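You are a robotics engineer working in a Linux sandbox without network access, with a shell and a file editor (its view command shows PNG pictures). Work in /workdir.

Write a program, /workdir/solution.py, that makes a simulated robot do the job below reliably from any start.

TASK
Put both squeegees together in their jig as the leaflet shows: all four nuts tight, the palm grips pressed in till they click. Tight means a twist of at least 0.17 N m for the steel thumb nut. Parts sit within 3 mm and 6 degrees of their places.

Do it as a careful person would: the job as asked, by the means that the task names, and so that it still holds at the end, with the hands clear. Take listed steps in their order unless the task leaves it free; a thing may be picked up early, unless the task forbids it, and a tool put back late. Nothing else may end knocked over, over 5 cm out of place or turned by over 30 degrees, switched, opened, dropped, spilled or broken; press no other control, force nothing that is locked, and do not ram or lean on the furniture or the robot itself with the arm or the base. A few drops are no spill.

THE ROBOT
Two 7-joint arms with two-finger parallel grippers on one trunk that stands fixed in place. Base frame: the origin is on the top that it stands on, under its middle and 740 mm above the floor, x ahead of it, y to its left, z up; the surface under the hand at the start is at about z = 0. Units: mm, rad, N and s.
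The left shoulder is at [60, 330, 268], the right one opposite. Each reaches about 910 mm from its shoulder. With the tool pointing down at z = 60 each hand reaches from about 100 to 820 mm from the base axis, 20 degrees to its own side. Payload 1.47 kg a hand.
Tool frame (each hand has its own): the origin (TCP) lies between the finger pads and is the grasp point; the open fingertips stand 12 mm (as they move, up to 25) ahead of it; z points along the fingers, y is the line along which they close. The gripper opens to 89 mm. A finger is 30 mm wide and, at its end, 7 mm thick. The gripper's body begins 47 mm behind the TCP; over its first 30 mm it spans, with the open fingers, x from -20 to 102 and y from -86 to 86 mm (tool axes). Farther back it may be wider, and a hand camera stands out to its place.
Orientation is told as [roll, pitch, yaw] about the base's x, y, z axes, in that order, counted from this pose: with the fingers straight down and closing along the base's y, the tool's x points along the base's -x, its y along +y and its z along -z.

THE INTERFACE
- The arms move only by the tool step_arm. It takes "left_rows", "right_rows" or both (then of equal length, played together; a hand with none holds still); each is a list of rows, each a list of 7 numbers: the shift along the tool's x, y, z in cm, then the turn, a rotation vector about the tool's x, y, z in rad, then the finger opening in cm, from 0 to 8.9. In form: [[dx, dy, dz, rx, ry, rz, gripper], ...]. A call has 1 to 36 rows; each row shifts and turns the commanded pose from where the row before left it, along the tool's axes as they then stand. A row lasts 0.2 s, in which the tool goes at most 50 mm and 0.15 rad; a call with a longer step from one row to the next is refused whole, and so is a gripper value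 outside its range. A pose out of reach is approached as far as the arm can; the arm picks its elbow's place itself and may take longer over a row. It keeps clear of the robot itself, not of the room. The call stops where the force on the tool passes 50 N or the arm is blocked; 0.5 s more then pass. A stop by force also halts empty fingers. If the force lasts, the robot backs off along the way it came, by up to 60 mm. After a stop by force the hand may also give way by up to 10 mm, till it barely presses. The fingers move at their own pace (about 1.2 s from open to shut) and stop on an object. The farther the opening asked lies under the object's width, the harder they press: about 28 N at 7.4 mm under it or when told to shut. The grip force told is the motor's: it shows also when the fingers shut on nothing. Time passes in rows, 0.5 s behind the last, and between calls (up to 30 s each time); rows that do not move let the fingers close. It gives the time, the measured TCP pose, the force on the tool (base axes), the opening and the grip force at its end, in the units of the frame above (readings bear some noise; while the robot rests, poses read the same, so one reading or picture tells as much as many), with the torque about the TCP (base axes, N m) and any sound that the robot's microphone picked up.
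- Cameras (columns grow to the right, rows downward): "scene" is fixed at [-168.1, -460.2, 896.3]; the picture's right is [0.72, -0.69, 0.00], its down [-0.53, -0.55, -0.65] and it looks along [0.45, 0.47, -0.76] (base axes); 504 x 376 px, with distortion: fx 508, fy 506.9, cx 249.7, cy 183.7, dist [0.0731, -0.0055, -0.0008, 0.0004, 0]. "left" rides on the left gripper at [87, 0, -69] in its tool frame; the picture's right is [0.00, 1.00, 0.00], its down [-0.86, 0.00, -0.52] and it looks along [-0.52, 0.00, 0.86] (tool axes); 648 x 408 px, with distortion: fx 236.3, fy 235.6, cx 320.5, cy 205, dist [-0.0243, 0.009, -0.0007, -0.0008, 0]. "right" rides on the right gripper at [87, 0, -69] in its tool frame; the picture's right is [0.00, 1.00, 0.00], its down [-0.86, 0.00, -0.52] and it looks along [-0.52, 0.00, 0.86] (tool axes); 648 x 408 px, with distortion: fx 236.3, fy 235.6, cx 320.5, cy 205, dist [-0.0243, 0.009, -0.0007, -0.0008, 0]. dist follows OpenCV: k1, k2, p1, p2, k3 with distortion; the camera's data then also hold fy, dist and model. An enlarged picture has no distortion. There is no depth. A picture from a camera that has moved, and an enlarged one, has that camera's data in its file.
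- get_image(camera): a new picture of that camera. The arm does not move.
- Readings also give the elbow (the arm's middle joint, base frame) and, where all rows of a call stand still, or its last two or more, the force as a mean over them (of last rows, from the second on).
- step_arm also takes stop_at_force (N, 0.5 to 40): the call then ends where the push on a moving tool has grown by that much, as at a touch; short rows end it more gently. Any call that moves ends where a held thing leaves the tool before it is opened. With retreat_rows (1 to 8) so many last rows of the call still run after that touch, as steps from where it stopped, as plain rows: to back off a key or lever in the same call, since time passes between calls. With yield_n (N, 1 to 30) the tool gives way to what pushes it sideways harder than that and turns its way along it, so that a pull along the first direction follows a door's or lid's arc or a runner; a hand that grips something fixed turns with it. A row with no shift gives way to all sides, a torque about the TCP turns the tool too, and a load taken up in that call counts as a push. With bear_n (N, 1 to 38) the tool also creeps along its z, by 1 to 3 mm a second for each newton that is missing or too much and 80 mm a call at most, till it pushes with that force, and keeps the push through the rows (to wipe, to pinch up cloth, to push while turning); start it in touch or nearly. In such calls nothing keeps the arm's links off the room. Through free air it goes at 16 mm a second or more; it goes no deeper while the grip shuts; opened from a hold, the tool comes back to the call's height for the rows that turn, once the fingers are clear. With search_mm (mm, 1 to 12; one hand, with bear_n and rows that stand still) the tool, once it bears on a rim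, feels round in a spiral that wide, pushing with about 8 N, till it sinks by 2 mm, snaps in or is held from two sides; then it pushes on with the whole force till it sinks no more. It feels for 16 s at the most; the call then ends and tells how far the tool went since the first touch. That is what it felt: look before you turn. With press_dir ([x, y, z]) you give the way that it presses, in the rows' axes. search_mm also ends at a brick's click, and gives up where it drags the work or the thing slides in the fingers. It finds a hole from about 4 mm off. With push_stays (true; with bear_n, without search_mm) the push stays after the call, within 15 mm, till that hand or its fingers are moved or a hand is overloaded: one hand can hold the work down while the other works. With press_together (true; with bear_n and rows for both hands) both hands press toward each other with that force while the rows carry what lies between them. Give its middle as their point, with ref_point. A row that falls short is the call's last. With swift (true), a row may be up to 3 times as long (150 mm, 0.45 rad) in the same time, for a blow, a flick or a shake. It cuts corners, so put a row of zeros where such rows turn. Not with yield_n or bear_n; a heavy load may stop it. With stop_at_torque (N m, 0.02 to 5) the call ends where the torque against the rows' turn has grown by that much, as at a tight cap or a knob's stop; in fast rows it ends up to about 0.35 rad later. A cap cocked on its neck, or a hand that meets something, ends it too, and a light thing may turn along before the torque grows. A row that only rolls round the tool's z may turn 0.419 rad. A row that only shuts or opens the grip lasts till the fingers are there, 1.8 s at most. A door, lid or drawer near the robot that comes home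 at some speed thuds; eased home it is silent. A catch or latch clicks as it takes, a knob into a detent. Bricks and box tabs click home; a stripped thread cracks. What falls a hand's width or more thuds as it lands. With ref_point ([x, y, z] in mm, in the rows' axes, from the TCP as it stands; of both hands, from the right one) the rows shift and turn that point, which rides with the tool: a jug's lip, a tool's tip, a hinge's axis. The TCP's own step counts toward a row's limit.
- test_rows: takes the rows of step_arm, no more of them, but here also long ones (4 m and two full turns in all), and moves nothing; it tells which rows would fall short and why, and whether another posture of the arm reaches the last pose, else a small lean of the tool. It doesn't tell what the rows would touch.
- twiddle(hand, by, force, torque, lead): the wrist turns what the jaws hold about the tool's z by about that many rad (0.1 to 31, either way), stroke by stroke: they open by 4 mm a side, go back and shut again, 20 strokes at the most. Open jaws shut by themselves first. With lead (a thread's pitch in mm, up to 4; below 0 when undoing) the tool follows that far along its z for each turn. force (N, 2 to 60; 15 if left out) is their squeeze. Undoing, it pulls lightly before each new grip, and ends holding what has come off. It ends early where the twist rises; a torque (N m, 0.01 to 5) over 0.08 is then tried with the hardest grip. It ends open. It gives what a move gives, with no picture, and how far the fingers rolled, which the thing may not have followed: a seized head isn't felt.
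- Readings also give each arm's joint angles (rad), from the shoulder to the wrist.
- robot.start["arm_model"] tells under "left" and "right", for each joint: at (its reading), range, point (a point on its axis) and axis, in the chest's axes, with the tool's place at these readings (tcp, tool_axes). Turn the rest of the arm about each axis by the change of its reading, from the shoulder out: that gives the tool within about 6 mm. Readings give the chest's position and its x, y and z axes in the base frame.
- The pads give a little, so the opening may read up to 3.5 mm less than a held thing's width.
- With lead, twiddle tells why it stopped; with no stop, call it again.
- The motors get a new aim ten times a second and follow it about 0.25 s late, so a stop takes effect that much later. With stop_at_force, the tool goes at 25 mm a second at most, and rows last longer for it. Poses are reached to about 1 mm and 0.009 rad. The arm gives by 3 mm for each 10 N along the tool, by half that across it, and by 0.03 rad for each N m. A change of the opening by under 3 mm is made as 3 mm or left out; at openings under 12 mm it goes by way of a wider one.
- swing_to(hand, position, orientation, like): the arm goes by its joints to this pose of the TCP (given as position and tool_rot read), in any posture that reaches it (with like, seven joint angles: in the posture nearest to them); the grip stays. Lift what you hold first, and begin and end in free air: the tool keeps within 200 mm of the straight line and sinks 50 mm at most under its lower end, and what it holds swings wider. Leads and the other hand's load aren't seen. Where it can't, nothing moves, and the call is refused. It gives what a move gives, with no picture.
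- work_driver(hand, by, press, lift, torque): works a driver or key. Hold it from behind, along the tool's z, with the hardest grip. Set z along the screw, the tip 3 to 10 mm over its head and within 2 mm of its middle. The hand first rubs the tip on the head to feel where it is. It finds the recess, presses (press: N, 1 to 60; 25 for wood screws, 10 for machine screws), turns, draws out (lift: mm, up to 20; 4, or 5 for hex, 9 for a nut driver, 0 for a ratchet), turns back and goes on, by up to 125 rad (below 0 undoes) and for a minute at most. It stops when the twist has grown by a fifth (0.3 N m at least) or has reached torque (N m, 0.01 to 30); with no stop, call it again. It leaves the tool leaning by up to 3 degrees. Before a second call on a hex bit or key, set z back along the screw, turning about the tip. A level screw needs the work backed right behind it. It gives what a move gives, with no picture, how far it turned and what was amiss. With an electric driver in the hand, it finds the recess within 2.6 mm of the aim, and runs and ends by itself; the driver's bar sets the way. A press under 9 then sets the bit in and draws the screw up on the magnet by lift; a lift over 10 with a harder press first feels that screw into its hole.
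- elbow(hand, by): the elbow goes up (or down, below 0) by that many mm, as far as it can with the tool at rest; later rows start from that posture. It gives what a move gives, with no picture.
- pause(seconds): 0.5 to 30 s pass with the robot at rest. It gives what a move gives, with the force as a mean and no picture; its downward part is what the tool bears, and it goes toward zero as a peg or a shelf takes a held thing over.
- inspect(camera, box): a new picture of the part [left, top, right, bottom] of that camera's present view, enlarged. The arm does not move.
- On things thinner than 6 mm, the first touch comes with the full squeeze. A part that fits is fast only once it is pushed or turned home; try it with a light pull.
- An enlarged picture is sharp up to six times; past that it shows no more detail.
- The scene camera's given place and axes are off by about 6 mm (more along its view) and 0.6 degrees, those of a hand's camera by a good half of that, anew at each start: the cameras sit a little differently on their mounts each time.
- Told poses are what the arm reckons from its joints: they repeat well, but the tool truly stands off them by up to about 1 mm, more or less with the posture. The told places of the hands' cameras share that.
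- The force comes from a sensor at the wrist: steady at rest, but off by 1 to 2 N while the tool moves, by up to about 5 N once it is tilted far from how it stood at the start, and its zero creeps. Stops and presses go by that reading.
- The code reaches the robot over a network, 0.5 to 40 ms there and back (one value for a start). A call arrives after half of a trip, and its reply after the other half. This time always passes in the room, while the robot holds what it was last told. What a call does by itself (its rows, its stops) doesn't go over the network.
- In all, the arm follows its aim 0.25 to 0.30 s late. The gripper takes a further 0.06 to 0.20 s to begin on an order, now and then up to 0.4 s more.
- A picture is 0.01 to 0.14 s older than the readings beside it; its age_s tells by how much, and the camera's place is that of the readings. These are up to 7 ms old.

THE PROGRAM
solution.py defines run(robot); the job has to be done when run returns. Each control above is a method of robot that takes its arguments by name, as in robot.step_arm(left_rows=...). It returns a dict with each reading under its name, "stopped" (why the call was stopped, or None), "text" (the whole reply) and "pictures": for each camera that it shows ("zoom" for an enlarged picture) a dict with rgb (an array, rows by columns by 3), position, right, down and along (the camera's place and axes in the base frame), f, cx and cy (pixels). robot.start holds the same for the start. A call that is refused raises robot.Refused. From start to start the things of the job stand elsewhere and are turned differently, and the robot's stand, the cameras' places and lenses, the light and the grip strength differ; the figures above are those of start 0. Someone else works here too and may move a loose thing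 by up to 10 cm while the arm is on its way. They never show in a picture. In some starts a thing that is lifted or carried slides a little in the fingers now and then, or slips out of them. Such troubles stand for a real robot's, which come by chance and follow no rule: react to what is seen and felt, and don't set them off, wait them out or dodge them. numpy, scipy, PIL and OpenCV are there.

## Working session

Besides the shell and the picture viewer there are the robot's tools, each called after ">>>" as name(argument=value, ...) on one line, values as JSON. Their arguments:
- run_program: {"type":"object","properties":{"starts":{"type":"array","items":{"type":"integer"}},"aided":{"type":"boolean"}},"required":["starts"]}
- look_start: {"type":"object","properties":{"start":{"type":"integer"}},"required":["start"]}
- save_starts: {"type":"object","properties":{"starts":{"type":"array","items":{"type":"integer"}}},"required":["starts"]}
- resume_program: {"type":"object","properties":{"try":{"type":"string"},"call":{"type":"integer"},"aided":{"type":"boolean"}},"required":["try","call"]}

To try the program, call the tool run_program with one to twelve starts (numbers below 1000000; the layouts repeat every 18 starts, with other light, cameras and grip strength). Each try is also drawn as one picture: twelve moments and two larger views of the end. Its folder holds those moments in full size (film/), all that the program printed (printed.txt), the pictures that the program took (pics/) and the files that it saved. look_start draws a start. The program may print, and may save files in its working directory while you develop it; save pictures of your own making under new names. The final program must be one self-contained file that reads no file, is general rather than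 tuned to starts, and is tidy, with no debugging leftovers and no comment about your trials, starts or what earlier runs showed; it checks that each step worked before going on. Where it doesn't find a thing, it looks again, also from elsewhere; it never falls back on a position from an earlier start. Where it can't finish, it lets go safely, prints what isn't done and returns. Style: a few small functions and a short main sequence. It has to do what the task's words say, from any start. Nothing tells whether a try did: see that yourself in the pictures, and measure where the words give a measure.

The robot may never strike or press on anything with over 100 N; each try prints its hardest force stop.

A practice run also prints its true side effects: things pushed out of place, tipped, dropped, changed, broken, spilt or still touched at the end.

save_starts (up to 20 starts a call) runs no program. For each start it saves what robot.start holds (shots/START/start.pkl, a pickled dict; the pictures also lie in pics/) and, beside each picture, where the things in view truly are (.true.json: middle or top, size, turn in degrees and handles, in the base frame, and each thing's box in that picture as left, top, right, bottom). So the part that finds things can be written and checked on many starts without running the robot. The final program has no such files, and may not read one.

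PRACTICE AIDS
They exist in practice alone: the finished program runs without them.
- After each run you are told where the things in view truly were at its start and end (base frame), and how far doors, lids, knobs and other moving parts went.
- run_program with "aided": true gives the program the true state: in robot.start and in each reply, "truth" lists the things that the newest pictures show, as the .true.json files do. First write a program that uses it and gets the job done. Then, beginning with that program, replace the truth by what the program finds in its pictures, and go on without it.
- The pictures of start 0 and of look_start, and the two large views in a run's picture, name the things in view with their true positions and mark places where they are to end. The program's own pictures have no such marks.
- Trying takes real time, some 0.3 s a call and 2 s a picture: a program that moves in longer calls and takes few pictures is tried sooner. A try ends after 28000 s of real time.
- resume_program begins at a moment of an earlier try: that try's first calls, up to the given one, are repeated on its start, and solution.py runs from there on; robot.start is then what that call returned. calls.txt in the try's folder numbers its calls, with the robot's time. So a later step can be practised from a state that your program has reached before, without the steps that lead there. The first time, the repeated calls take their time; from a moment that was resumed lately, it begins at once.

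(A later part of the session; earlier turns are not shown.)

```bash
cd /workdir && ls runs/035_start731/pics | awk -F_ '$1>=540 && $1<=580' | grep png | tr '\n' ' '; cat mv.py | head -30; awk '/^\[(4[2-9][0-9]|[5-9][0-9][0-9]|[0-9][0-9][0-9][0-9]) /' runs/035_start726/log.txt | grep -v -e elbow -e twiddle -e twisted | cut -c1-220 | head -120
```

```text
544_zoom.png 546_zoom.png 552_zoom.png 569_zoom.png 571_zoom.png 577_zoom.png import sys,cv2,numpy as np
from hv import *
rows=[]
for a in sys.argv[1:]:
    run,c=a.split(':'); vs=views_at(run,int(c),2)
    ims=[cv2.resize(bgr(v),(600,378)) for v in vs]
    cv2.putText(ims[0],a,(3,14),0,0.5,(0,0,255),1); rows.append(np.hstack(ims))
cv2.imwrite('v/m1.png',np.vstack(rows))
[421 584s] examine thumb nut [ 74. 224.  16.] 0.92 left -> [ 71.8 223.9   0.3] y-23.5 sc 0.84 
[423 584s]  plan left open 37 cost 2.5+1.3+0.0 from [ 71.9 222.5  34.6] y96.3 lean[28.5  3.2] to [377.4 387.   48. ] y180.0 lean[ 0.  28.6] ASIDE calls 2
[427 590s]   last look [-0.3  0.1 -0. ]r[ 0.  0. -0.] sc 0.87
[434 602s] TROUBLE the fingers missed the thumb nut at [ 71.9 222.5  33. ] y96.5 lean[28.3  3.3]
[435 604s] FIND thumb nut
[440 608s] examine thumb nut [ 72. 224.   9.] 1.9 left -> None
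[450 648s] examine thumb nut [176. 188.  44.] 1.9 left -> None
[455 656s] examine thumb nut [  9. 245.  16.] 0.98 left -> [  7.7 246.2   0.7] y93.5 sc 0.76 
[643 700s]  plan left open 37 cost 1.5+13.2+0.0 from [  8.  246.6  35.4] y58.0 lean[14.6 -9.1] to [375.6 387.   48.4] y180.0 lean[ 0.  17.2] ASIDE calls 188
[649 708s]   last look [-0.1  0.2 -0. ]r[ 0.  0. -0.] sc 0.86
[654 718s] TROUBLE the left arm does not get down far enough at [  6.8 244.5  38.7] y57.9 lean[14.6 -9. ]
[655 720s] FIND thumb nut
[661 725s] examine thumb nut [  8. 246.  10.] 1.9 left -> [  7.9 246.5   0.7] y60.3 sc 0.75 
[891 774s]  plan None calls 230
[891 774s] TROUBLE no arm can take the thumb nut to its place at [ 220.6 -599.6  330.5] y-180.0
[891 774s] FIND thumb nut
[898 785s] examine thumb nut [  8. 247.  10.] 1.9 left -> [  8.4 247.    0.2] y-117.2 sc 0.88 
[1129 838s]  plan None calls 231
[1129 838s] TROUBLE no arm can take the thumb nut to its place at [ 220.6 -599.8  330.8] y-179.8 lean[-0.2  0.2]
[1129 838s] FIND thumb nut
[1158 868s] survey ['[561.2 -18.1   0. ] y-89.3 lean[-0.3 26.4]'] jig ; short ho ; long hol ; orange r ; green ru ; short cl 0.69; long cla ; palm gri 0.89 0.88 0.40; thumb nu 0.91 0.90 0.89 0.64 0.58
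[1164 881s] examine thumb nut [ 244. -340.   16.] 0.91 right -> [ 247.4 -340.9    8.3] y-3.6 sc 0.85 
[1166 881s]  plan right open 37 cost 0.0+5.6+0.0 from [ 247.4 -340.9   42. ] y176.7 to [294.5  22.9  85.5] y-120.4 seat calls 2
[1170 889s]   last look [-0.2 -0.2 -0. ]r[ 0.  0. -0.] sc 0.85
[1175 898s]   picked: w 23.2 hold off [-0.8 -0.3  0.4]r[ 0.1 -0.   0. ]
[1184 906s]   sight [0.7 0.5 0.2]r[ 0.  -0.   0.3] sc 0.72 load sc 0.83
[1190 912s]    lowered True over goal 9.1 part vs seat [-0.  -0.6  6.1]r[-0.1 -0.  -0.2]
[1207 1092s]   check True [-0.2 -0.5  0.1]r[-0.1 -0.1  1.5] sc 0.82 
[1207 1092s] FIND thumb nut
[1215 1103s] examine thumb nut [202. 352.  16.] 0.9 left -> [205.2 353.3   8. ] y-22.6 sc 0.80 
[1217 1103s]  plan left open 37 cost 2.5+0.2+0.0 from [206.5 353.5  42.2] y-170.9 lean[-4.5 28.3] to [377.4 387.   48. ] y180.0 lean[ 0.  28.6] ASIDE calls 2
[1221 1109s]   last look [-0.1  0.   0. ]r[ 0.  0. -0.] sc 0.86
[1225 1117s]   picked: w 22.8 hold off [-1.1 -0.1  0.5]r[ 0.2 -0.2 -0.1]
[1229 1124s]    lowered True over goal 14.4 part vs seat [-356.8 -112.2  -34. ]r[ -0.1   0.1 -59.7]
[1231 1126s] FIND thumb nut
[1236 1130s] examine thumb nut [376. 387.  17.] 2.0 left -> [375.7 387.2   8.1] y-101.7 sc 0.84 
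[1238 1130s]  plan left open 37 cost 0.0+0.0+0.0 from [375.7 387.2  41.7] y-169.7 to [294.7 -62.   85.7] y120.0 seat calls 2
[1242 1136s]   last look [-0.4  0.4  0. ]r[0. 0. 0.] sc 0.81
[1249 1148s]   picked: w 23.2 hold off [-0.3 -0.1  0.3]r[ 0.2 -0.1  0.1]
[1256 1154s]   sight [-0.4 -1.1 -0.2]r[-0.  0.  0.] sc 0.73 load sc 0.81
[1261 1160s]    lowered True over goal 9.2 part vs seat [-0.4  0.1  6.2]r[-0.   0.2 -0.2]
[1274 1335s]   check True [0.2 0.2 0.3]r[-0.1  0.2  1.7] sc 0.81 
[1274 1335s] FIND thumb nut
[1282 1346s] examine thumb nut [ 214. -422.   16.] 0.89 right -> [ 217.2 -422.6    8. ] y-81.4 sc 0.81 
[1284 1346s]  plan right open 37 cost 0.0+6.5+0.0 from [ 217.2 -422.6   41.7] y149.5 to [416.6 -80.3  86.1] y-149.7 seat calls 2
[1289 1353s]   last look [-0.4 -0.1  0. ]r[ 0.  0. -0.] sc 0.87
[1293 1360s]   picked: w 23.2 hold off [-0.1 -0.6 -0.4]r[ 0.  -0.1 -0.2]
[1298 1366s]    in hand [-0.3  0.6 -0. ] [ 0. -0. -0.] 0.77 
[1302 1369s]   sight [-0.5  0.6 -0.1]r[ 0.  -0.  -0.6] sc 0.75 load sc 0.82
[1308 1376s]    lowered True over goal 8.4 part vs seat [-0.1 -0.1  5.4]r[-0.1 -0.   0.2]
[1325 1556s]   check True [-0.  -0.8 -0.2]r[ 0.  -0.   0.8] sc 0.82 
[1325 1556s] FIND thumb nut
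[1330 1560s] examine thumb nut [ 560. -218.   16.] 0.64 right -> None
[1361 1596s] survey ['[559.2 -22.1   0. ] y-89.3 lean[-0.3 26.4]'] jig ; short ho ; long hol ; orange r ; green ru ; short cl 0.39; long cla ; palm gri 0.96 0.87 0.39; thumb nu 0.59 0.58 0.58 0.57 0.54
[1368 1616s] examine thumb nut [ 12. 246.  16.] 0.59 left -> [  8.1 246.2   0.6] y-92.0 sc 0.77 
[1598 1664s]  plan None calls 230
[1598 1664s] TROUBLE no arm can take the thumb nut to its place at [ 219.3 -599.8  330.1] y-179.9 lean[ 0.2 -0.1]
[1598 1664s] FIND thumb nut
[1605 1675s] examine thumb nut [  8. 246.  10.] 1.9 left -> [  7.9 246.4   0.9] y-59.4 sc 0.88 
[1835 1725s]  plan None calls 230
[1835 1725s] TROUBLE no arm can take the thumb nut to its place at [ 220.8 -600.3  329.1] y-179.8
[1835 1725s] FIND thumb nut
[1843 1737s] examine thumb nut [  8. 246.  10.] 1.9 left -> [  8.2 246.9   0.2] y-115.1 sc 0.88 
[2070 1786s]  plan None calls 227
[2070 1786s] TROUBLE no arm can take the thumb nut to its place at [ 219.9 -599.9  329.8] y179.7
[2070 1786s] FIND thumb nut
[2077 1798s] examine thumb nut [  8. 247.   9.] 1.9 left -> [  8.1 246.4   0.7] y92.2 sc 0.82 
[2307 1847s]  plan None calls 230
[2307 1847s] TROUBLE no arm can take the thumb nut to its place at [ 220.5 -600.1  329.8] y-179.8
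[2307 1847s] FIND thumb nut
[2336 1875s] survey ['[563.2 -17.6   0. ] y-91.4 lean[ 0.7 26.3]'] jig ; short ho 0.36; long hol ; orange r ; green ru ; short cl 0.43 0.41; long cla ; palm gri 0.91 0.83 0.44; thumb nu 0.63 0.60 0.55 0.55 0.54
[2353 1893s] examine thumb nut [250. -32.  16.] 0.63 left -> None
[2358 1899s] examine thumb nut [250. -10.  16.] 0.6 left -> None
[2375 1914s] examine thumb nut [ 250. -214.   16.] 0.55 right -> None
[2386 1930s] examine thumb nut [ 560. -150.   16.] 0.55 left -> None
[2400 1948s] examine thumb nut [630. -92.  16.] 0.54 right -> None
[2430 1975s] survey ['[561.2 -19.6   0. ] y-91.4 lean[ 0.7 26.3]'] jig ; short ho ; long hol ; orange r ; green ru ; short cl 0.44 0.40; long cla ; palm gri 0.89 0.85 0.41; thumb nu 0.63 0.60 0.56 0.55 0.55
[2437 1994s] examine thumb nut [  8. 246.  10.] 2.0 left -> [  7.8 246.3   0.9] y80.1 sc 0.78 
[2667 2044s]  plan None calls 230
[2667 2044s] TROUBLE no arm can take the thumb nut to its place at [ 220.5 -600.1  330.7] y179.9
[2667 2044s] FIND thumb nut
[2672 2053s] examine thumb nut [417.  40.  51.] 2.0 right -> None
[2682 2094s] examine thumb nut [405. 143.  70.] 1.9 right -> None
[2689 2110s] examine thumb nut [  8. 246.  10.] 1.9 left -> [  8.2 246.6   0.4] y135.5 sc 0.82 
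[2919 2160s]  plan None calls 230
[2919 2160s] TROUBLE no arm can take the thumb nut to its place at [ 219.9 -599.5  329.6] y-180.0
[2919 2160s] FIND thumb nut
[2926 2171s] examine thumb nut [  8. 247.   9.] 1.9 left -> [  8.1 246.8   0.3] y147.5 sc 0.84 
[3153 2220s]  plan None calls 227
[3153 2220s] TROUBLE no arm can take the thumb nut to its place at [ 220.1 -599.8  330. ] y-180.0 lean[-0.2 -0.4]
[3153 2220s] FIND thumb nut
[3160 2231s] examine thumb nut [  8. 247.   9.] 1.9 left -> [  8.1 246.6   0.6] y126.0 sc 0.83 
[3390 2280s]  plan None calls 230
[3390 2280s] TROUBLE no arm can take the thumb nut to its place at [ 220.  -599.8  329.5] y180.0
[3390 2280s] FIND thumb nut
[3419 2310s] survey ['[561.2 -18.1   0. ] y-89.3 lean[-0.3 26.4]'] jig ; short ho ; long hol ; orange r ; green ru ; short cl ; long cla ; palm gri 0.90 0.89 0.45; thumb nu 0.65 0.58 0.58 0.56 0.56
[3424 2320s] examine thumb nut [ 560. -220.   16.] 0.65 right -> None
[3429 2325s] examine thumb nut [ 560. -192.   16.] 0.58 right -> None
[3434 2331s] examine thumb nut [ 560. -170.   16.] 0.58 right -> None
[3439 2339s] examine thumb nut [248. 198.  16.] 0.56 right -> None
[3441 2346s] examine thumb nut [ 600. -224.   16.] 0.56 left -> None
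[3467 2372s] survey ['[559.2 -19.6   0. ] y-91.4 lean[ 0.7 26.3]'] jig ; short ho ; long hol ; orange r ; green ru ; short cl 0.39; long cla ; palm gri 0.95 0.89 0.40; thumb nu 0.60 0.58 0.58 0.58 0.54
[3475 2392s] examine thumb nut [  8. 247.  10.] 2.0 left -> [  7.9 246.7   0.6] y66.4 sc 0.83 
[3705 2440s]  plan None calls 230
[3705 2440s] TROUBLE no arm can take the thumb nut to its place at [ 219.7 -600.5  329.8] y-179.9
[3705 2440s] FIND thumb nut
[3710 2448s] examine thumb nut [417.  40.  51.] 2.0 right -> None
[3726 2488s] examine thumb nut [321. 140.  71.] 1.9 right -> None
[3733 2504s] examine thumb nut [  8. 247.  10.] 1.9 left -> [  8.3 246.6   0.4] y-113.8 sc 0.87 
[3963 2553s]  plan None calls 230
[3963 2553s] TROUBLE no arm can take the thumb nut to its place at [ 219.8 -600.   330. ] y180.0 lean[0.3 0.3]
[3963 2553s] FIND thumb nut
[3971 2566s] examine thumb nut [  8. 247.   9.] 1.9 left -> [  8.1 246.4   0.5] y176.1 sc 0.85 
[4099 2598s]  plan left open 37 cost 2.5+8.5+0.0 from [  8.  245.   34.8] y88.2 lean[28.6 -0.9] to [377.4 387.   48. ] y180.0 lean[ 0.  28.6] ASIDE calls 128
[4104 2605s]   last look [-0.3  0.3  0. ]r[ 0.  0. -0.] sc 0.84
[4109 2615s]   picked: w 23.2 hold off [-0.8 -1.8  2.2]r[ 0.1  0.2 -0.3]
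[4115 2624s]    lowered True over goal 14.6 part vs seat [-195.5 -424.7  -34. ]r[  0.1  -0.  -29.6]
[4117 2627s] FIND thumb nut
[4123 2632s] examine thumb nut [375. 386.  17.] 2.0 left -> [374.2 384.1   8.4] y-153.8 sc 0.79 
[4125 2632s]  plan left open 37 cost 0.0+0.0+1.1 from [374.2 384.1  42. ] y-170.2 to [417.1  40.4  86. ] y179.8 seat calls 2
```

```bash
cd /workdir && sel(){ awk -v a=$2 -v b=$3 '{n=substr($1,2)+0} n>=a && n<=b' runs/035_start$1/log.txt | grep -v -e '~ elbow' -e twisted | cut -c1-200; echo; }; grep -n -B4 -A8 -e '-14.0' runs/035_start722/log.txt | cut -c1-200; echo; sel 722 665 700; sel 723 598 700; sel 735 325 420; python mv.py 035_start731:546 035_start731:566 035_start731:571
```

```text
133-[552 1066s]      ~ elbow {'hand': 'right', 'by': 100} [2.4, 0.227, -2.145, 2.553] [62.1, -271.9, 560.0]
134-[553 1066s]   sight [ 0.5 -0.7  0.1]r[-0.  -0.  -0.2] sc 0.76 load sc 0.8
135-[556 1069s]      ~ elbow {'hand': 'right', 'by': 100} [2.374, 0.183, -1.967, 2.51] [69.9, -272.0, 560.1]
136-[559 1072s]    lowered True over goal 12.4 part vs seat [ 0.2 -0.1  9.4]r[ 0.2 -0.1 -0.3]
137:[560 1088s]      ~ step_arm {'bear_n': 10, 'search_mm': 4} | the right went: [2.0, 1.0, -14.0]
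138-[560 1088s]    pressed by [  2.5   0.7 -17.5] part vs seat [-2.4  0.5 -8.1]r[0.1 0.1 0.2]
139-[566 1168s]      ~ twiddle {'by': 31} | fingers rolled: 17.471 / strokes: 8
140-[566 1168s]    twisted [-2.2 -1.  -1.5] [ 415.2 -180.1   66.6]
141-[567 1229s]      ~ twiddle {'by': 31} | fingers rolled: 16.581 / strokes: 6
142-[567 1229s]    twisted [0.4 1.  0. ] [ 415.6 -179.1   66.6]
143-[568 1264s]      ~ twiddle {'by': 31} | fingers rolled: 3.613 / strokes: 4 / stopped: TORQUE
144-[568 1264s]    twisted [-0.5 -0.3 -0.1] [ 415.1 -179.4   66.5]
145-[569 1278s]      ~ twiddle {'by': 3} | fingers rolled: 0.506 / strokes: 2 / stopped: TORQUE

[668 1573s] examine palm grip [ 250. -344.   17.] 0.96 right -> [ 249.4 -344.1    8.8] y89.8 sc 1.53 
[670 1573s]  plan right open 40 cost 0.0+5.8+0.2 from [ 249.4 -344.1   41.4] y89.8 to [ 333.9 -119.9   76.5] y-89.8 seat calls 2
[675 1583s]   last look [-0.  -0.4 -0. ]r[ 0.   0.  -0.1] sc 0.91
[680 1592s] TROUBLE the right arm does not get down far enough at [ 250.3 -344.5   82.2] y89.9
[681 1593s] FIND palm grip
[686 1599s] examine palm grip [ 250. -344.   17.] 1.9 right -> [ 249.4 -344.3    8.5] y89.8 sc 1.53 
[688 1599s]  plan right open 40 cost 3.5+2.7+0.2 from [ 249.4 -343.3   44.7] y89.8 lean[20.1 -0.1] to [ 333.9 -120.9   80.1] y-89.8 lean[-20.1  -0.1] seat calls 2
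[692 1614s]   last look [1.9 0.  0. ]r[-0.  -0.   0.2] sc 0.88
[698 1625s]   picked: w 26.1 hold off [-0.1  0.2 -0. ]r[-0.1  0.1 -0. ]

[598 1476s]   last look 0.28
[598 1476s] TROUBLE the palm grip is no longer where it was at [ 255.3 -364.9   86.1] y81.1 lean[0.1 0.2]
[599 1478s] FIND palm grip
[605 1484s] examine palm grip [ 255. -365.   16.] 1.9 right -> [ 261.7 -395.2    8.6] y80.8 sc 0.91 
[607 1484s]  plan right open 40 cost 0.0+2.9+0.2 from [ 261.7 -395.2   41.1] y80.8 to [ 334.6 -119.9   77. ] y-89.7 seat calls 2
[611 1501s]   last look [0.4 0.8 0. ]r[0.  0.  0.2] sc 0.65
[615 1509s]   picked: w 25.8 hold off [-0.2  0.  -1. ]r[-0.2  0.2 -0.2]
[620 1517s]    in hand [ 4.3 -0.1  2.5] [-0.   6.6 -0. ] 0.62 SLID
[624 1521s]    in hand [ 1.5 -0.1  2.9] [0.  6.5 0. ] 0.62 SLID
[624 1521s]   sight [-0.5 -0.2 -0. ]r[-0.   0.   0.3] sc 0.81 load sc 0.62
[628 1524s]    in hand [ 4.3  0.  -0.2] [ 0.  -3.7  0. ] 0.73 SLID
[631 1528s]    lowered True over goal 9.2 part vs seat [-1.   0.8  6.2]r[ 0.3  0.3 -0.1]
[632 1536s]      ~ step_arm {'bear_n': 10, 'search_mm': 4} | the right went: [-1.8, -3.5, -9.4] / stopped in row 5 (right hand): SANK
[632 1536s]    pressed by [-1.7 -4.  -9.8] part vs seat [-2.6 -1.3 -2.6]r[0.2 8.8 1.7]
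[640 1546s]    lowered True over goal 5.6 z 83.5
[641 1549s]      ~ step_arm {'bear_n': 38} | 
[641 1549s]    pressed by [ 1.6  0.4 -0.8] z 82.7
[644 1552s]    push 1.8 clicks [False, False]
[647 1556s]    lowered True over goal 6.4 z 84.3
[648 1558s]      ~ step_arm {'bear_n': 38} | 
[648 1558s]    pressed by [ 1.1  0.1 -0.6] z 83.7
[651 1561s]    push 2.8 clicks [False, False]
[654 1566s]    lowered True over goal 4.5 z 82.4
[655 1568s]      ~ step_arm {'bear_n': 38} | 
[655 1568s]    pressed by [ 1.8  0.7 -0.5] z 81.9
[658 1571s]    push 1.0 clicks [False, False]
[658 1571s] TROUBLE the palm grip is not fast in its place at [ 349.8 -178.6  107.7] y-87.9
[663 1576s] examine jig [ 370. -120.   11.] 2.0 right -> [ 377.2 -130.4    2.7] y0.3 lean[-1.5 -0. ] sc 0.63 
[663 1576s]   follow jig [0. 0. 0.]r[-0. -0.  0.]
[663 1576s] FIND palm grip
[668 1584s] examine palm grip [ 333. -117.   46.] 2.0 right -> [ 334.6 -103.7   42.6] y90.0 lean[ 4.7 -0. ] sc 1.00 
[670 1584s]  plan right open 40 cost 0.0+0.2+0.2 from [ 334.6 -106.4   75. ] y-90.0 lean[ 4.7 -0. ] to [ 334.3 -119.3   77. ] y-89.4 seat calls 2
[674 1600s]   last look [ 0.5 -0.1  0.1]r[ 0.  -0.  -0.1] sc 0.83
[679 1610s]   picked: w 25.8 hold off [ 0.1 -0.  -0.9]r[0.1 0.3 0.2]
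[686 1614s]   sight [0.1 0.4 0. ]r[-0.   0.  -0.5] sc 0.81 load sc 0.78
[689 1616s]    in hand [-0.   0.1 -1. ] [0. 0. 0.] 0.85 
[691 1620s]    lowered True over goal 4.7 part vs seat [-0.1  0.2  1.7]r[-0.2  0.2 -0.3]
[698 1630s]    lowered True over goal 3.9 z 81.8
[699 1632s]      ~ step_arm {'bear_n': 38} | heard: snap
[699 1632s]    pressed by [ 0.4  0.  -1.5] z 80.3

[328 470s]   sight [ 0.5  0.6 -0.2]r[-0.   0.   0.4] sc 0.6 load sc 0.82
[333 477s]    lowered True over goal 10.4 part vs seat [0.2 0.1 7.4]r[0.  0.1 0. ]
[340 487s]    lowered True over goal 5.6 z 66.4
[341 490s]      ~ step_arm {'bear_n': 10} | 
[341 490s]    pressed by [ 0.3  0.3 -0.1] z 66.3
[344 493s]    push 2.5 clicks [False, False]
[347 498s]    lowered True over goal 5.5 z 66.3
[348 501s]      ~ step_arm {'bear_n': 10} | 
[348 501s]    pressed by [ 0.2  0.1 -0.1] z 66.2
[351 504s]    push 2.4 clicks [False, False]
[356 509s]   check False [-0.3 -0.   3.2]r[-0.4  0.2  0.1] sc 0.75 
[356 509s] TROUBLE the long clamp strip is not fast in its place at [ 396.  -112.6  190.3] y-139.7
[361 514s] examine jig [320. -70.  11.] 2.0 right -> [327.9 -81.6   8.4] y0.4 lean[ 2.2 -1.7] sc 0.56 
[361 514s]   follow jig [0. 0. 0.]r[ 0. -0.  0.]
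[361 514s] FIND long clamp strip
[366 528s] examine long clamp strip [366. -70.  43.] 2.0 right -> [365.9 -69.8  34.8] y-89.9 sc 0.87 
[371 543s]   base corrected [0.4 0.8 0.1]r[ 0.  -0.   0.1] part [-1.  -0.6  3.4]r[0.  0.  0.1] True
[373 543s]  plan right open 33 cost 0.0+3.3+0.2 from [365.9 -69.8  61.9] y-89.9 to [366.6 -70.8  76.5] y-90.0 seat calls 2
[377 548s]   last look [ 0.3 -0.1  0. ]r[ 0.   0.  -0.2] sc 0.78
[379 553s]    lowered True over goal 2.9 z 64.8
[379 553s] TROUBLE something is in the way of the fingers at the long clamp strip at [366.2 -69.9  64.8] y-90.0 lean[-0.3  0. ]
[380 554s] FIND long clamp strip
[385 559s] examine long clamp strip [366. -70.  39.] 1.9 right -> [365.8 -70.2  34. ] y-89.9 sc 0.89 
[390 572s]   base corrected [-0.  -0.   0.1]r[ 0. -0. -0.] part [-0.6 -0.8  2.4]r[-0.   0.   0.1] True
[400 592s]    lowered True over goal 5.0 z 66.1
[401 595s]      ~ step_arm {'bear_n': 10} | 
[401 595s]    pressed by [ 0.3 -0.3 -0.1] z 66.0
[404 598s]    push 1.9 clicks [False, False]
[409 602s]   check True [-1.  -0.8  2.3]r[-0.   0.4 -0.4] sc 0.88 
[409 602s] FIND short clamp strip
[416 612s] examine short clamp strip [ 264. -366.   18.] 0.98 right -> [ 264.1 -364.7   15.1] y90.0 sc 0.81 
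[418 612s]  plan right open 40 cost 0.0+3.4+0.1 from [ 264.1 -364.7   42.2] y90.0 to [243.8 -70.2  79.1] y-90.8 seat calls 2
```

View /workdir/v/m1.png

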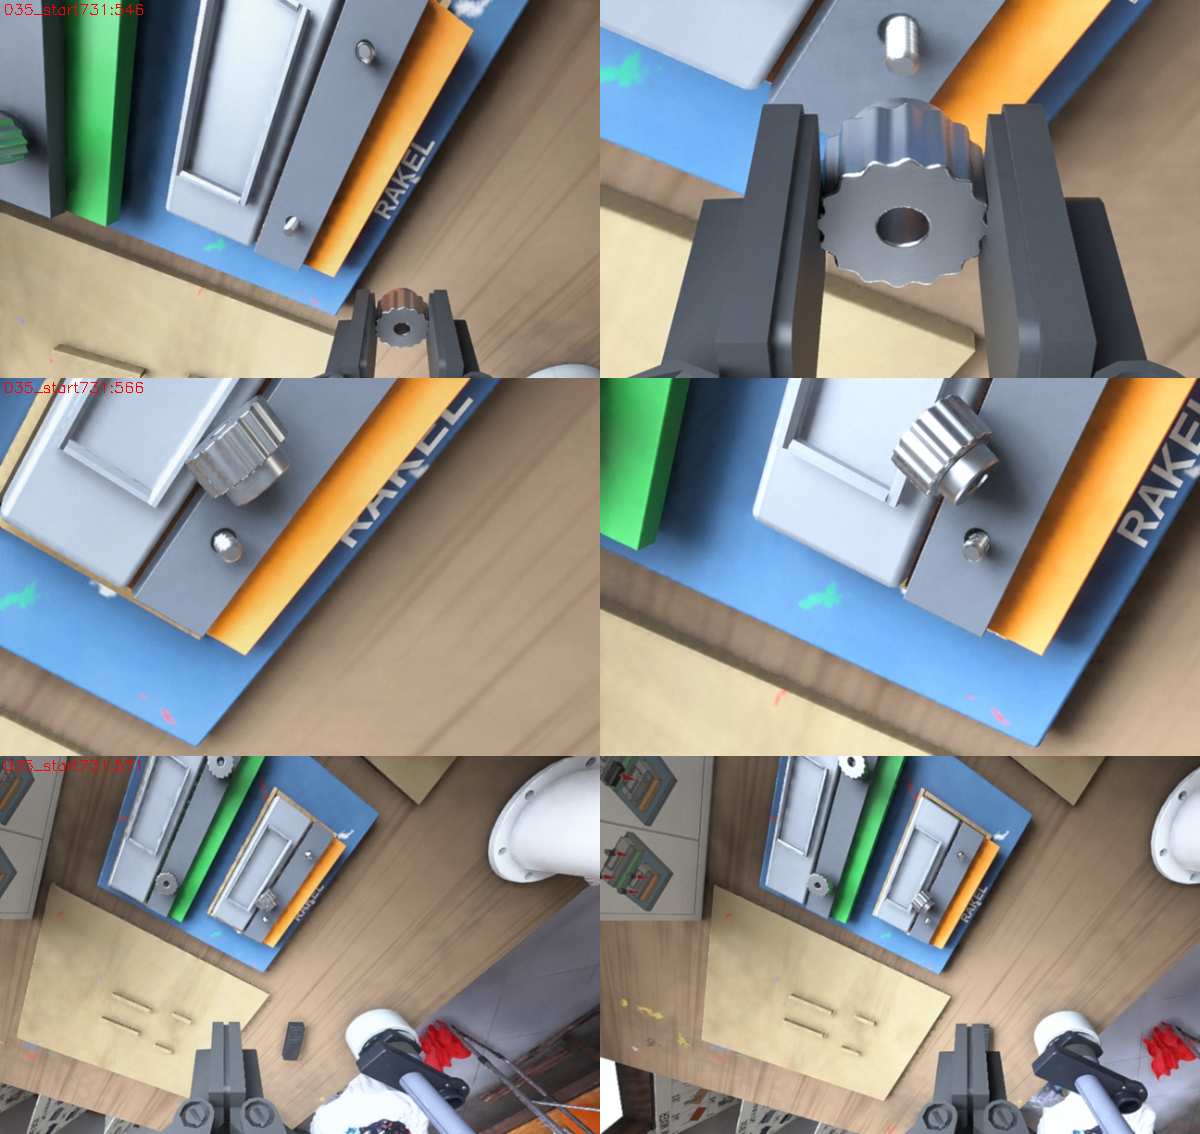

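```bash
cd /workdir && cat src/b_search.py && cat hv.py && cat n3.py
```

```text
# ---------------------------------------------------------------- finding things by colour and outline

CELL = 2.0


def colour_maps(view):
    """How far each pixel is of each colour, told against the warm tone of the wood."""
    plain = view.tones.transpose(2, 0, 1) - 20
    red, green, blue = np.log(plain + 8)
    cool, leafy = blue - red, green - (red + blue) / 2
    woody = cool[(cool > -0.9) & (cool < 0) & (np.abs(leafy - 0.04) < 0.07)]
    cool = cool - (np.percentile(woody, 20) + 0.03 if woody.size > 0.05 * cool.size else -0.45)
    above = lambda value, limit, soft=0.16: np.clip((value - limit) / soft + 0.5, 0, 1).astype(np.float32)
    glaring = above(plain[1] - plain[2], 68, 20) * (plain[0] > plain[1] - 5)     # orange in too much light
    grey, light = above(cool, 0.2) * above(-cool, -0.75) * above(-leafy, -0.25), np.log(plain.mean(0) + 8)
    return {"grey": grey,
            "dark": grey * above(np.median(light) - light, 0.2, 0.25),
            "blue": above(cool, 0.72),
            "green": above(leafy, 0.33) * above(cool, 0.0),
            "orange": np.maximum(above(-cool, 0.28) * above(leafy, 0.04, 0.05), glaring)}


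def plan_view(views, middle, radius, height):
    """The colour maps as seen from above, on a square grid at this height, averaged over the views."""
    ticks = np.arange(-radius, radius + 1, CELL)
    points = np.stack([*np.meshgrid(middle[0] + ticks, middle[1] + ticks), np.full((len(ticks),) * 2, height)], -1)
    coarse = points[::4, ::4]
    count = np.full(points.shape[:2], 0.01, np.float32)
    sums = defaultdict(lambda: np.full_like(count, 0.0035))
    for view in views:
        shown = view.shows(coarse.reshape(-1, 3)).reshape(coarse.shape[:2])
        shown = np.kron(shown, np.ones((4, 4), bool))[:len(ticks), :len(ticks)]
        pixels = view.project(points)
        count += shown
        for name, image in colour_maps(view).items():
            sums[name] += shown * view.sample(image, pixels)
    maps = defaultdict(lambda: np.zeros_like(count), {name: image / count for name, image in sums.items()})
    maps["blue"] = cv2.morphologyEx(maps["blue"], cv2.MORPH_CLOSE, np.ones((9, 9)))     # over the pockets' walls
    return maps


def outline_match(image, length, width, open_back):
    """For each cell: how well a filled rectangle that lies along the rows there stands out."""
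    def mean(dx, dy, size_x, size_y):
        blurred = cv2.blur(image, (int(size_x / CELL) | 1, int(size_y / CELL) | 1))
        return np.roll(blurred, (-round(dy / CELL), -round(dx / CELL)), (0, 1))
    ends = [mean(s * (length / 2 - 5), 0, 6, width - 6) for s in (-1, 1)]
    inside = (mean(0, 0, length - 4, width - 4) + np.minimum(*ends)) / 2
    around = [mean(s * (length / 2 + 8), 0, 8, width) for s in (-1, 1)]
    around += [mean(0, s * (width / 2 + 8), length, 8) for s in ((-1,) if open_back else (-1, 1))]
    return inside - 0.6 * np.mean(around, 0) - 0.4 * np.max(around, 0)


def search(views, kinds, middle, radius, height=20.0):
    """Things of these kinds that seem to lie around middle, the likeliest first."""
    maps = plan_view(views, middle, radius, height)
    found = []
    for kind in kinds:
        image = maps[kind.colour]
        length, width = (20, 20) if kind is NUT else kind.size[:2]
        centre, size = (len(image) - 1) / 2, image.shape
        best, yaws = np.zeros(size, np.float32), np.zeros(size)
        for degrees in np.arange(*((-130, -50) if kind is LEAFLET else (0, 180)), 900 / length):
            turn = cv2.getRotationMatrix2D((centre, centre), degrees, 1)
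            match = outline_match(cv2.warpAffine(image, turn, size), length, width, kind is LEAFLET)
            match = cv2.warpAffine(match, turn, size, flags=cv2.WARP_INVERSE_MAP | cv2.INTER_LINEAR)
            yaws[match > best] = np.radians(degrees)
            best = np.maximum(best, match)
        while best.max() > 0.35:
            row, column = np.unravel_index(best.argmax(), size)
            at = [*(middle[:2] + (np.array([column, row]) - centre) * CELL), height - min(0.7 * kind.size[2], 13)]
            found.append(Thing(kind, flat(at, yaws[row, column]), float(best.max())))
            cv2.circle(best, (int(column), int(row)), int(max(width, length / 2) / CELL), 0, -1)
    return sorted(found, key=lambda thing: -thing.score)


def overturned(kind, frame):
    """The pose of a thing that takes the same room, upside down."""
    return frame @ pose(UP * kind.size[2], spin([0, np.pi, 0]))


def levelled(kind, frame):
    """The pose without the tilts that are too slight to be told from pictures. A nut's y is made level."""
    if kind is not NUT and frame[2, 2] < 0:
        upright = levelled(kind, overturned(kind, frame))
        return upright if kind in PLATES else overturned(kind, upright)
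    if kind is NUT:
        slant = next((rest for rest in NUT_SLANTS if abs(slant_of(frame) - rest) < 0.15), slant_of(frame))
        yaw, lean = np.arctan2(frame[1, 2], frame[0, 2]), [0, slant, 0]
    else:
        lean, yaw = lean_and_yaw(frame)
        lean = lean @ spin(UP * yaw)
        lean *= np.abs(lean) * kind.size[[1, 0, 2]] / 2 > 1.5
    return pose(kind.middle(frame), spin(UP * yaw) @ spin(lean)) @ pose(-UP * kind.size[2] / 2)


def search_near(guess, views, doubt, height=20.0):
    """What the colours show of this kind of thing within doubt (mm) of the guess, the likeliest first."""
    middle = guess.middle()
    found = search(views, [guess.kind], middle, doubt + np.hypot(*guess.kind.size[:2]) / 2 + 20, height)
    return [thing for thing in found if np.linalg.norm(thing.middle()[:2] - middle[:2]) < doubt]


def identify(kind, rough, views, others):
    """The exact pose of a large thing that lies any way round at this rough one, and how well it fits the views."""
    count = 4 if kind is JIG else 1 if kind.reversible else 2
    tries = [fit(kind.shape, rough @ flat([0, 0, 0], 2 * np.pi * k / count), views, 7, lying_play(7, 0.1), others)
             for k in range(count)]
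    tries = [fit(kind.shape, frame, views, 2, lying_play(4, 0.1), others) for frame, _ in tries]
    frame, score = max(tries, key=lambda found: found[1])
    points = carry(frame, kind.shape.edges[:, :3])
    open_share = np.mean([view.shows(points, others).mean() for view in views])
    return Thing(kind, levelled(kind, frame), score * min(1, open_share / 0.35))


def recognise_lying(guess, views, doubt, others):
    """The poses at which the colours show a large thing that lies about level."""
    kind, found = guess.kind, []
    roughs = (rough for height in (20, 12, 30, 42, 54) for rough in search_near(guess, views, doubt, height)[:1]
              if rough.score > 0.62 or kind is JIG)
    for rough in itertools.chain(roughs, [guess] * (guess.score == LEFT_THERE)):
        found.append(identify(kind, rough.frame, views, others))
        if found[-1].score > kind.clear + 0.1:
            break
    return found


# ---------------------------------------------------------------- finding small or fallen things by their edges

BINS = 8


def novelty(view, others):
    """For each pixel: 1, or less where an edge of the other things shows."""
    image, eye = np.ones(view.rgb.shape[:2], np.float32), view.camera[:3, 3]
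    for shape, frame in others:
        points, tangents, _ = shape.seen_from(carry(inv(frame), eye))
        shown = view.shows(carry(frame, points), [other for other in others if other[1] is not frame])
        ends = np.stack([view.project(carry(frame, points + k * tangents))[shown] for k in (-3, 3)], 1)
        cv2.polylines(image, list(np.int32(ends)), False, 0.4, int(2.5 * view.f / np.linalg.norm(frame[:3, 3] - eye)) + 1)
    return image


def edge_maps(view, centre, step, reach):
    """For a window of reach cells around the pixel centre, each step pixels wide: how near each cell lies
    to an edge. There is one map for each direction of edges and one for all of them. Two more tell
    where the colour sought is, and where it is missing."""
    cells = np.indices((2 * reach + 1,) * 2)[::-1].transpose(1, 2, 0)
    pixels = centre + step * (cells - reach)
    tones = np.log(view.sample(cv2.GaussianBlur(view.tones, (0, 0), 0.3 * step), pixels))
    grey = tones.mean(2, keepdims=True)
    down, right = np.gradient(np.dstack([grey, 1.15 * (tones - grey)]), axis=(0, 1))
    angle = np.arctan2(2 * (right * down).sum(2), (right ** 2 - down ** 2).sum(2)) / 2
    strength = 2 * np.sqrt((right ** 2 + down ** 2).sum(2))
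    inside = ((pixels > 0) & (pixels < view.rgb.shape[1::-1])).all(2)
    normal = np.dstack([np.cos(angle), np.sin(angle)])
    crest = strength >= np.maximum(view.sample(strength, cells + normal), view.sample(strength, cells - normal))
    clear = inside * crest * strength ** 2 / (strength ** 2 + (0.03 + 2 * np.percentile(strength, 25)) ** 2)
    clear *= view.sample(view.novel, pixels)
    maps = [clear * np.cos(angle - k * np.pi / BINS) ** 8 for k in range(BINS)] + [clear]
    maps = [sum(share * cv2.dilate(image, cv2.getStructuringElement(cv2.MORPH_ELLIPSE, (size, size)))
                for size, share in ((1, 0.2), (3, 0.5), (5, 0.3))) for image in maps]
    tint = view.sample(view.tint, pixels)
    return np.float32([*maps, inside * tint, inside * (tint - 1)])


def template(kind, frame, view, grain):
    """The pixels at which the thing's edges would show, with the map and the weight of each.
    Edges beside a nut count against it, as do the wrong colour within a thing and the dark beside a palm grip."""
    eye = carry(inv(frame), view.camera[:3, 3])
    points, tangents, weights = (column[::max(1, int(grain))] for column in kind.shape.seen_from(eye))
    pixels, ahead = (view.project(carry(frame, spots)) for spots in (points, points + tangents))
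    bins = np.rint(np.arctan2(*(ahead - pixels).T[::-1]) / np.pi * BINS + BINS / 2).astype(int) % BINS
    areas = [(kind.core, BINS + 2, 0.6)] * (kind is not NUT)
    if kind.small:
        across = 5 * grain * unit(np.cross(tangents, points - eye))
        beside = np.vstack([points + across, points - across])
        beside = beside[~kind.shape.hides(beside + 60 * unit(beside - eye), eye, 3 * grain)]
        areas.append((beside, BINS, -0.6) if kind is NUT else (beside, BINS + 1, -0.45))
    found = [(view.project(carry(frame, spots)), np.full(len(spots), channel), np.full(len(spots), weight) / len(spots))
             for spots, channel, weight in areas]
    return [np.concatenate(column) for column in zip((pixels, bins, weights / weights.sum()), *found)]


def sweep(kind, turns, views, middle, doubt, grain):
    """Tries the thing with each of the turns at all places within doubt (mm along x, y and z) of middle.
    Returns the best place for each turn, the likeliest first."""
    ticks = [np.arange(-reach, reach + 0.1, grain * pitch) for reach, pitch in zip(doubt, (1.5, 1.5, 2.5))]
    shifts = np.stack(np.meshgrid(*ticks), -1).reshape(len(ticks[1]), -1, 3)
    frames = [pose(middle, axes) @ pose(-UP * kind.size[2] / 2) for axes in turns]
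    totals = np.zeros((len(frames), *shifts.shape[:2]), np.float32)
    for view in views:
        centre, step = view.project(middle), grain * view.f / np.linalg.norm(middle - view.camera[:3, 3])
        cells = (view.project(middle + shifts) - centre) / step
        span, margin = int(np.abs(cells).max()) + 1, int(0.7 * np.linalg.norm(kind.size) / grain) + 10
        windows = sliding_window_view(edge_maps(view, centre, step, span + margin), (2 * span + 1,) * 2, (1, 2))
        for frame, total in zip(frames, totals):
            pixels, bins, weights = template(kind, frame, view, grain)
            x, y = np.clip(np.rint((pixels - centre) / step).astype(int) + margin, 0, 2 * margin).T
            match = np.tensordot(np.float32(weights), windows[np.int_(bins), y, x], 1)
            total += view.sample(match, cells + span) / len(views)
    found = [Thing(kind, shifted(frame, shifts.reshape(-1, 3)[total.argmax()]), float(total.max()))
             for frame, total in zip(frames, totals)]
    return sorted(found, key=lambda thing: -thing.score)


def climb(thing, views, grain):
    """Turns and shifts a thing bit by bit, for as long as that makes it match better."""
    sizes = grain * np.array([5.2, 8.8, 4]) / thing.kind.size[[1, 0, 0]]
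    steps = [spin(sizes * step) for step in itertools.product((-1, 0, 1), repeat=3)]
    thing = Thing(thing.kind, thing.frame, -1)
    while True:
        turns = thing.frame[:3, :3] @ steps
        better = sweep(thing.kind, turns, views, thing.middle(), np.multiply(grain, [6, 6, 10]), grain)[0]
        if better.score < thing.score + 0.003:
            return thing
        thing = better


def likely_turns(guess, fallen):
    """The ways that the thing may be turned, in groups. A large one that falls keeps about its heading."""
    kind = guess.kind
    if kind is NUT:
        return [[spin(UP * k * np.pi / 12) @ spin([0, slant, 0])
                 for slant in NUT_SLANTS for k in range(24 if np.sin(slant) > 0.1 else 1)]]
    yaws, pitches = np.degrees(heading(guess.frame)) + np.arange(-30, 31, 5), (-9, 0, 9)
    if kind is PALM_GRIP:
        yaws, pitches = range(0, 180, 6), range(-14, 15, 7)
    return [Rotation.from_euler("ZYX", list(itertools.product(yaws, pitches, [roll])), degrees=True).as_matrix()
            for roll in ((0, -45, 45, 90) if fallen else (0,))]


def sunk(thing, others):
    """The share of the thing's core that would lie within the table or the other things."""
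    core = carry(thing.frame, thing.kind.core) + UP * 2
    inside = [shape.distance(carry(inv(frame), core)) == 0 for shape, frame in others]
    return np.any([core[:, 2] < 0, *inside], 0).mean()


def mirage(frame, views, others):
    """Up to 1 as far as nothing would bear a palm grip at this pose, and 1 more as far as its dark
    is that of the leaflet or another grip behind it."""
    rim, core = carry(frame, PALM_GRIP.shape.edges[:, :3]), carry(frame, PALM_GRIP.core)
    gaps = [shape.distance(carry(inv(place), rim)).min() for shape, place in others]
    dark = [(shape, place) for shape, place in others if shape in (PALM_GRIP.shape, LEAFLET.shape)]
    borrowed = np.mean([~view.shows(core + 40 * unit(core - view.camera[:3, 3]), dark) for view in views])
    return np.clip(min(rim[:, 2].min() - ON_STICKS, *gaps, 14) / 10 - 0.4, 0, 1) + borrowed


def ribbed(frame, views):
    """Whether a palm grip's top shows its ribs (up to 1) or is plain (down to -1); 0 if it is turned away."""
    along, shares = np.arange(-80, 80) * RIB_PITCH / 20, []
    points = carry(frame, np.stack(np.meshgrid(along, np.arange(-7, 8), 16), -1)[:, :, 0])
    for view in views:
        if unit(view.camera[:3, 3] - frame[:3, 3]) @ frame[:3, 2] > 0.3:
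            tones = np.log(view.sample(view.tones, view.project(points))).mean((0, 2))
            tones -= np.polyval(np.polyfit(along, tones, 4), along)
            shares.append(tones.reshape(8, 20).mean(0).var() / (tones.var() + 1e-9))
    return np.clip(4 * max(shares) - 1.4, -1, 1) if shares else 0


def roughly(guess, views, doubt, others, fallen):
    """A few poses within doubt (mm) of the guess at which the edges match best."""
    kind, (x, y, z), count = guess.kind, guess.middle(), int(np.ceil(doubt / 36))
    for view in views:
        view.novel, view.tint = novelty(view, others), colour_maps(view)["dark" if kind is PALM_GRIP else kind.colour]
    coarse, *finer = (0.5, 0.5) if kind is NUT else (1.0, 0.5) if kind.small else (2.5, 2.0, 1.0)
    ticks, reach = (2 * np.arange(count) + 1 - count) * doubt / count, (doubt / count, doubt / count, 12)
    tiles = list(itertools.product(x + ticks, y + ticks, (15, 38, 61) if fallen else [max(z, 18)]))
    found = []
    for turns in likely_turns(guess, fallen):
        roughs = [rough for tile in tiles for rough in sweep(kind, turns, views, np.array(tile), reach, coarse)[:8]]
        found += sorted(roughs, key=lambda rough: sunk(rough, others) / 2 - rough.score)[:1 if found else 4]
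    if not (kind.small or kind.reversible):
        found += [Thing(kind, rough.frame @ flat([0, 0, 0], np.pi)) for rough in found]
    for grain in finer:
        found = [climb(rough, views, grain) for rough in found]
    return found


def recognise_by_edges(guess, views, doubt, others, fallen):
    kind, found = guess.kind, []
    for rough in roughly(guess, views, doubt, others, fallen) + [guess] * (guess.score == LEFT_THERE):
        frame, share = fit(kind.shape, rough.frame, views, 1.5, lying_play(3, 0.1), others)
        score = sweep(kind, [frame[:3, :3]], views, kind.middle(frame), (0, 0, 0), 0.5)[0].score
        score += share / 2 + (min(guess.score, 1) - 1) / 5 - sunk(Thing(kind, frame), others) / 2
        if kind is PALM_GRIP:
            frame = max(frame, overturned(kind, frame), key=lambda way: ribbed(way, views))
            score += 0.25 * ribbed(frame, views) - 0.35 * mirage(frame, views, others)
        found.append(Thing(kind, levelled(kind, frame), score))
    return found


def recognise(guess, views, doubt, others, fallen):
    """The thing that two close views show near the guess, or None. If fallen, it may lie at any height and tilt."""
    found = (recognise_by_edges(guess, views, doubt, others, fallen) if guess.kind.small or fallen
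             else recognise_lying(guess, views, doubt, others))
    return max((thing for thing in found if thing.score > guess.kind.clear), key=lambda thing: thing.score, default=None)
from dev import *
import json,os,re
ALL=KINDS+[LEAFLET]
def zooms(run):
    calls=[int(l.split()[0]) for l in open(f'runs/{run}/calls.txt') if l.split()[-1]=='inspect']
    files=sorted(glob.glob(f'runs/{run}/pics/*zoom.json'),key=lambda f:int(os.path.basename(f).split('_')[0]))
    return dict(zip(calls[::-1],files[::-1]))
def state(run,call):
    fs=sorted(glob.glob(f'runs/{run}/state*.pkl')); f=([f for f in fs if int(f[-8:-4])<=call] or fs)[-1]
    return pickle.load(open(f,'rb'))
_c={}
def info(run):
    if run not in _c: _c[run]=zooms(run),pickle.load(open(f'runs/{run}/views.pkl','rb'))
    return _c[run]
def view_at(run,c):
    Z,V=info(run); p=json.load(open(Z[c])); p['rgb']=cv2.imread(Z[c][:-4]+'png')[:,:,::-1].copy(); a=V[c]
    v=View(p,a['tool']@a['mount'],[(finger_shape(a['width']),a['tool'])]); v.side=a['side']; v.call=c; v.tool=a['tool']
    if a['load']: v.load=Thing(ALL[a['load'][0]],a['tool']@a['load'][1]); v.screens.append(v.load.solid())
    return v
def views_at(run,call,n=2,after=0):
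    return [view_at(run,c) for c in sorted(c for c in info(run)[1] if after<c<=call)[-n:]]
def things(rows): return [Thing(ALL[k],f,s) for k,f,s in rows]
def loglines(run,word): return [(int(l[1:].split()[0]),l.rstrip()) for l in open(f'runs/{run}/log.txt') if word in l]
def survey_views(run,k):
    L=[c for c,_ in loglines(run,'] survey')]; vs=views_at(run,L[k],8)
    return [v for v in vs if v.tool[2,3]>300 and v.rgb.shape[1]>0]
def bgr(v): return v.rgb[:,:,::-1].copy()
import os,sys; os.environ['OMP_NUM_THREADS']='1'
from hv import *
import time
def tell(t): return f"{t.middle().round(1)} slant {np.degrees(slant_of(t.frame)):.0f} sc {t.score:.2f}" if t else None
n=0; T=0; seen=set()
for run in sorted(d[5:] for d in glob.glob(f'runs/{sys.argv[1]}_*'))[int(sys.argv[2])::2]:
    if not os.path.exists(f'runs/{run}/log.txt'): continue
    for c,line in loglines(run,'examine thumb nut'):
        m=re.search(r'nut \[(.*?)\] ([\d.]+) \w+ -> (.*)',line); at=np.array(m[1].split(),float); sc=float(m[2])
        key=(run,tuple((at[:2]/30).round()),m[3][:4]=='None')
        if key in seen: continue
        seen.add(key)
        vs=views_at(run,c); others=[t.solid() for t in things(state(run,c)['assembly'])]
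        if len(vs)<2: continue
        g=Thing(NUT,flat(at-[0,0,9],0),min(sc,1.9)); t0=time.time(); t=recognise(g,vs,22,others,sc>=1.9); T+=time.time()-t0; n+=1
        old=None if m[3].startswith('None') else np.array(re.match(r'\[(.*?)\]',m[3])[1].split(),float)
        same=(old is None and t is None) or (old is not None and t is not None and np.linalg.norm(t.frame[:3,3]-old)<0.8)
        if not same: print(run,c,at,sc,'old',m[3][:60],'| new',tell(t),t and t.frame[:3,3].round(1),flush=True)
print(n,T/n)
```

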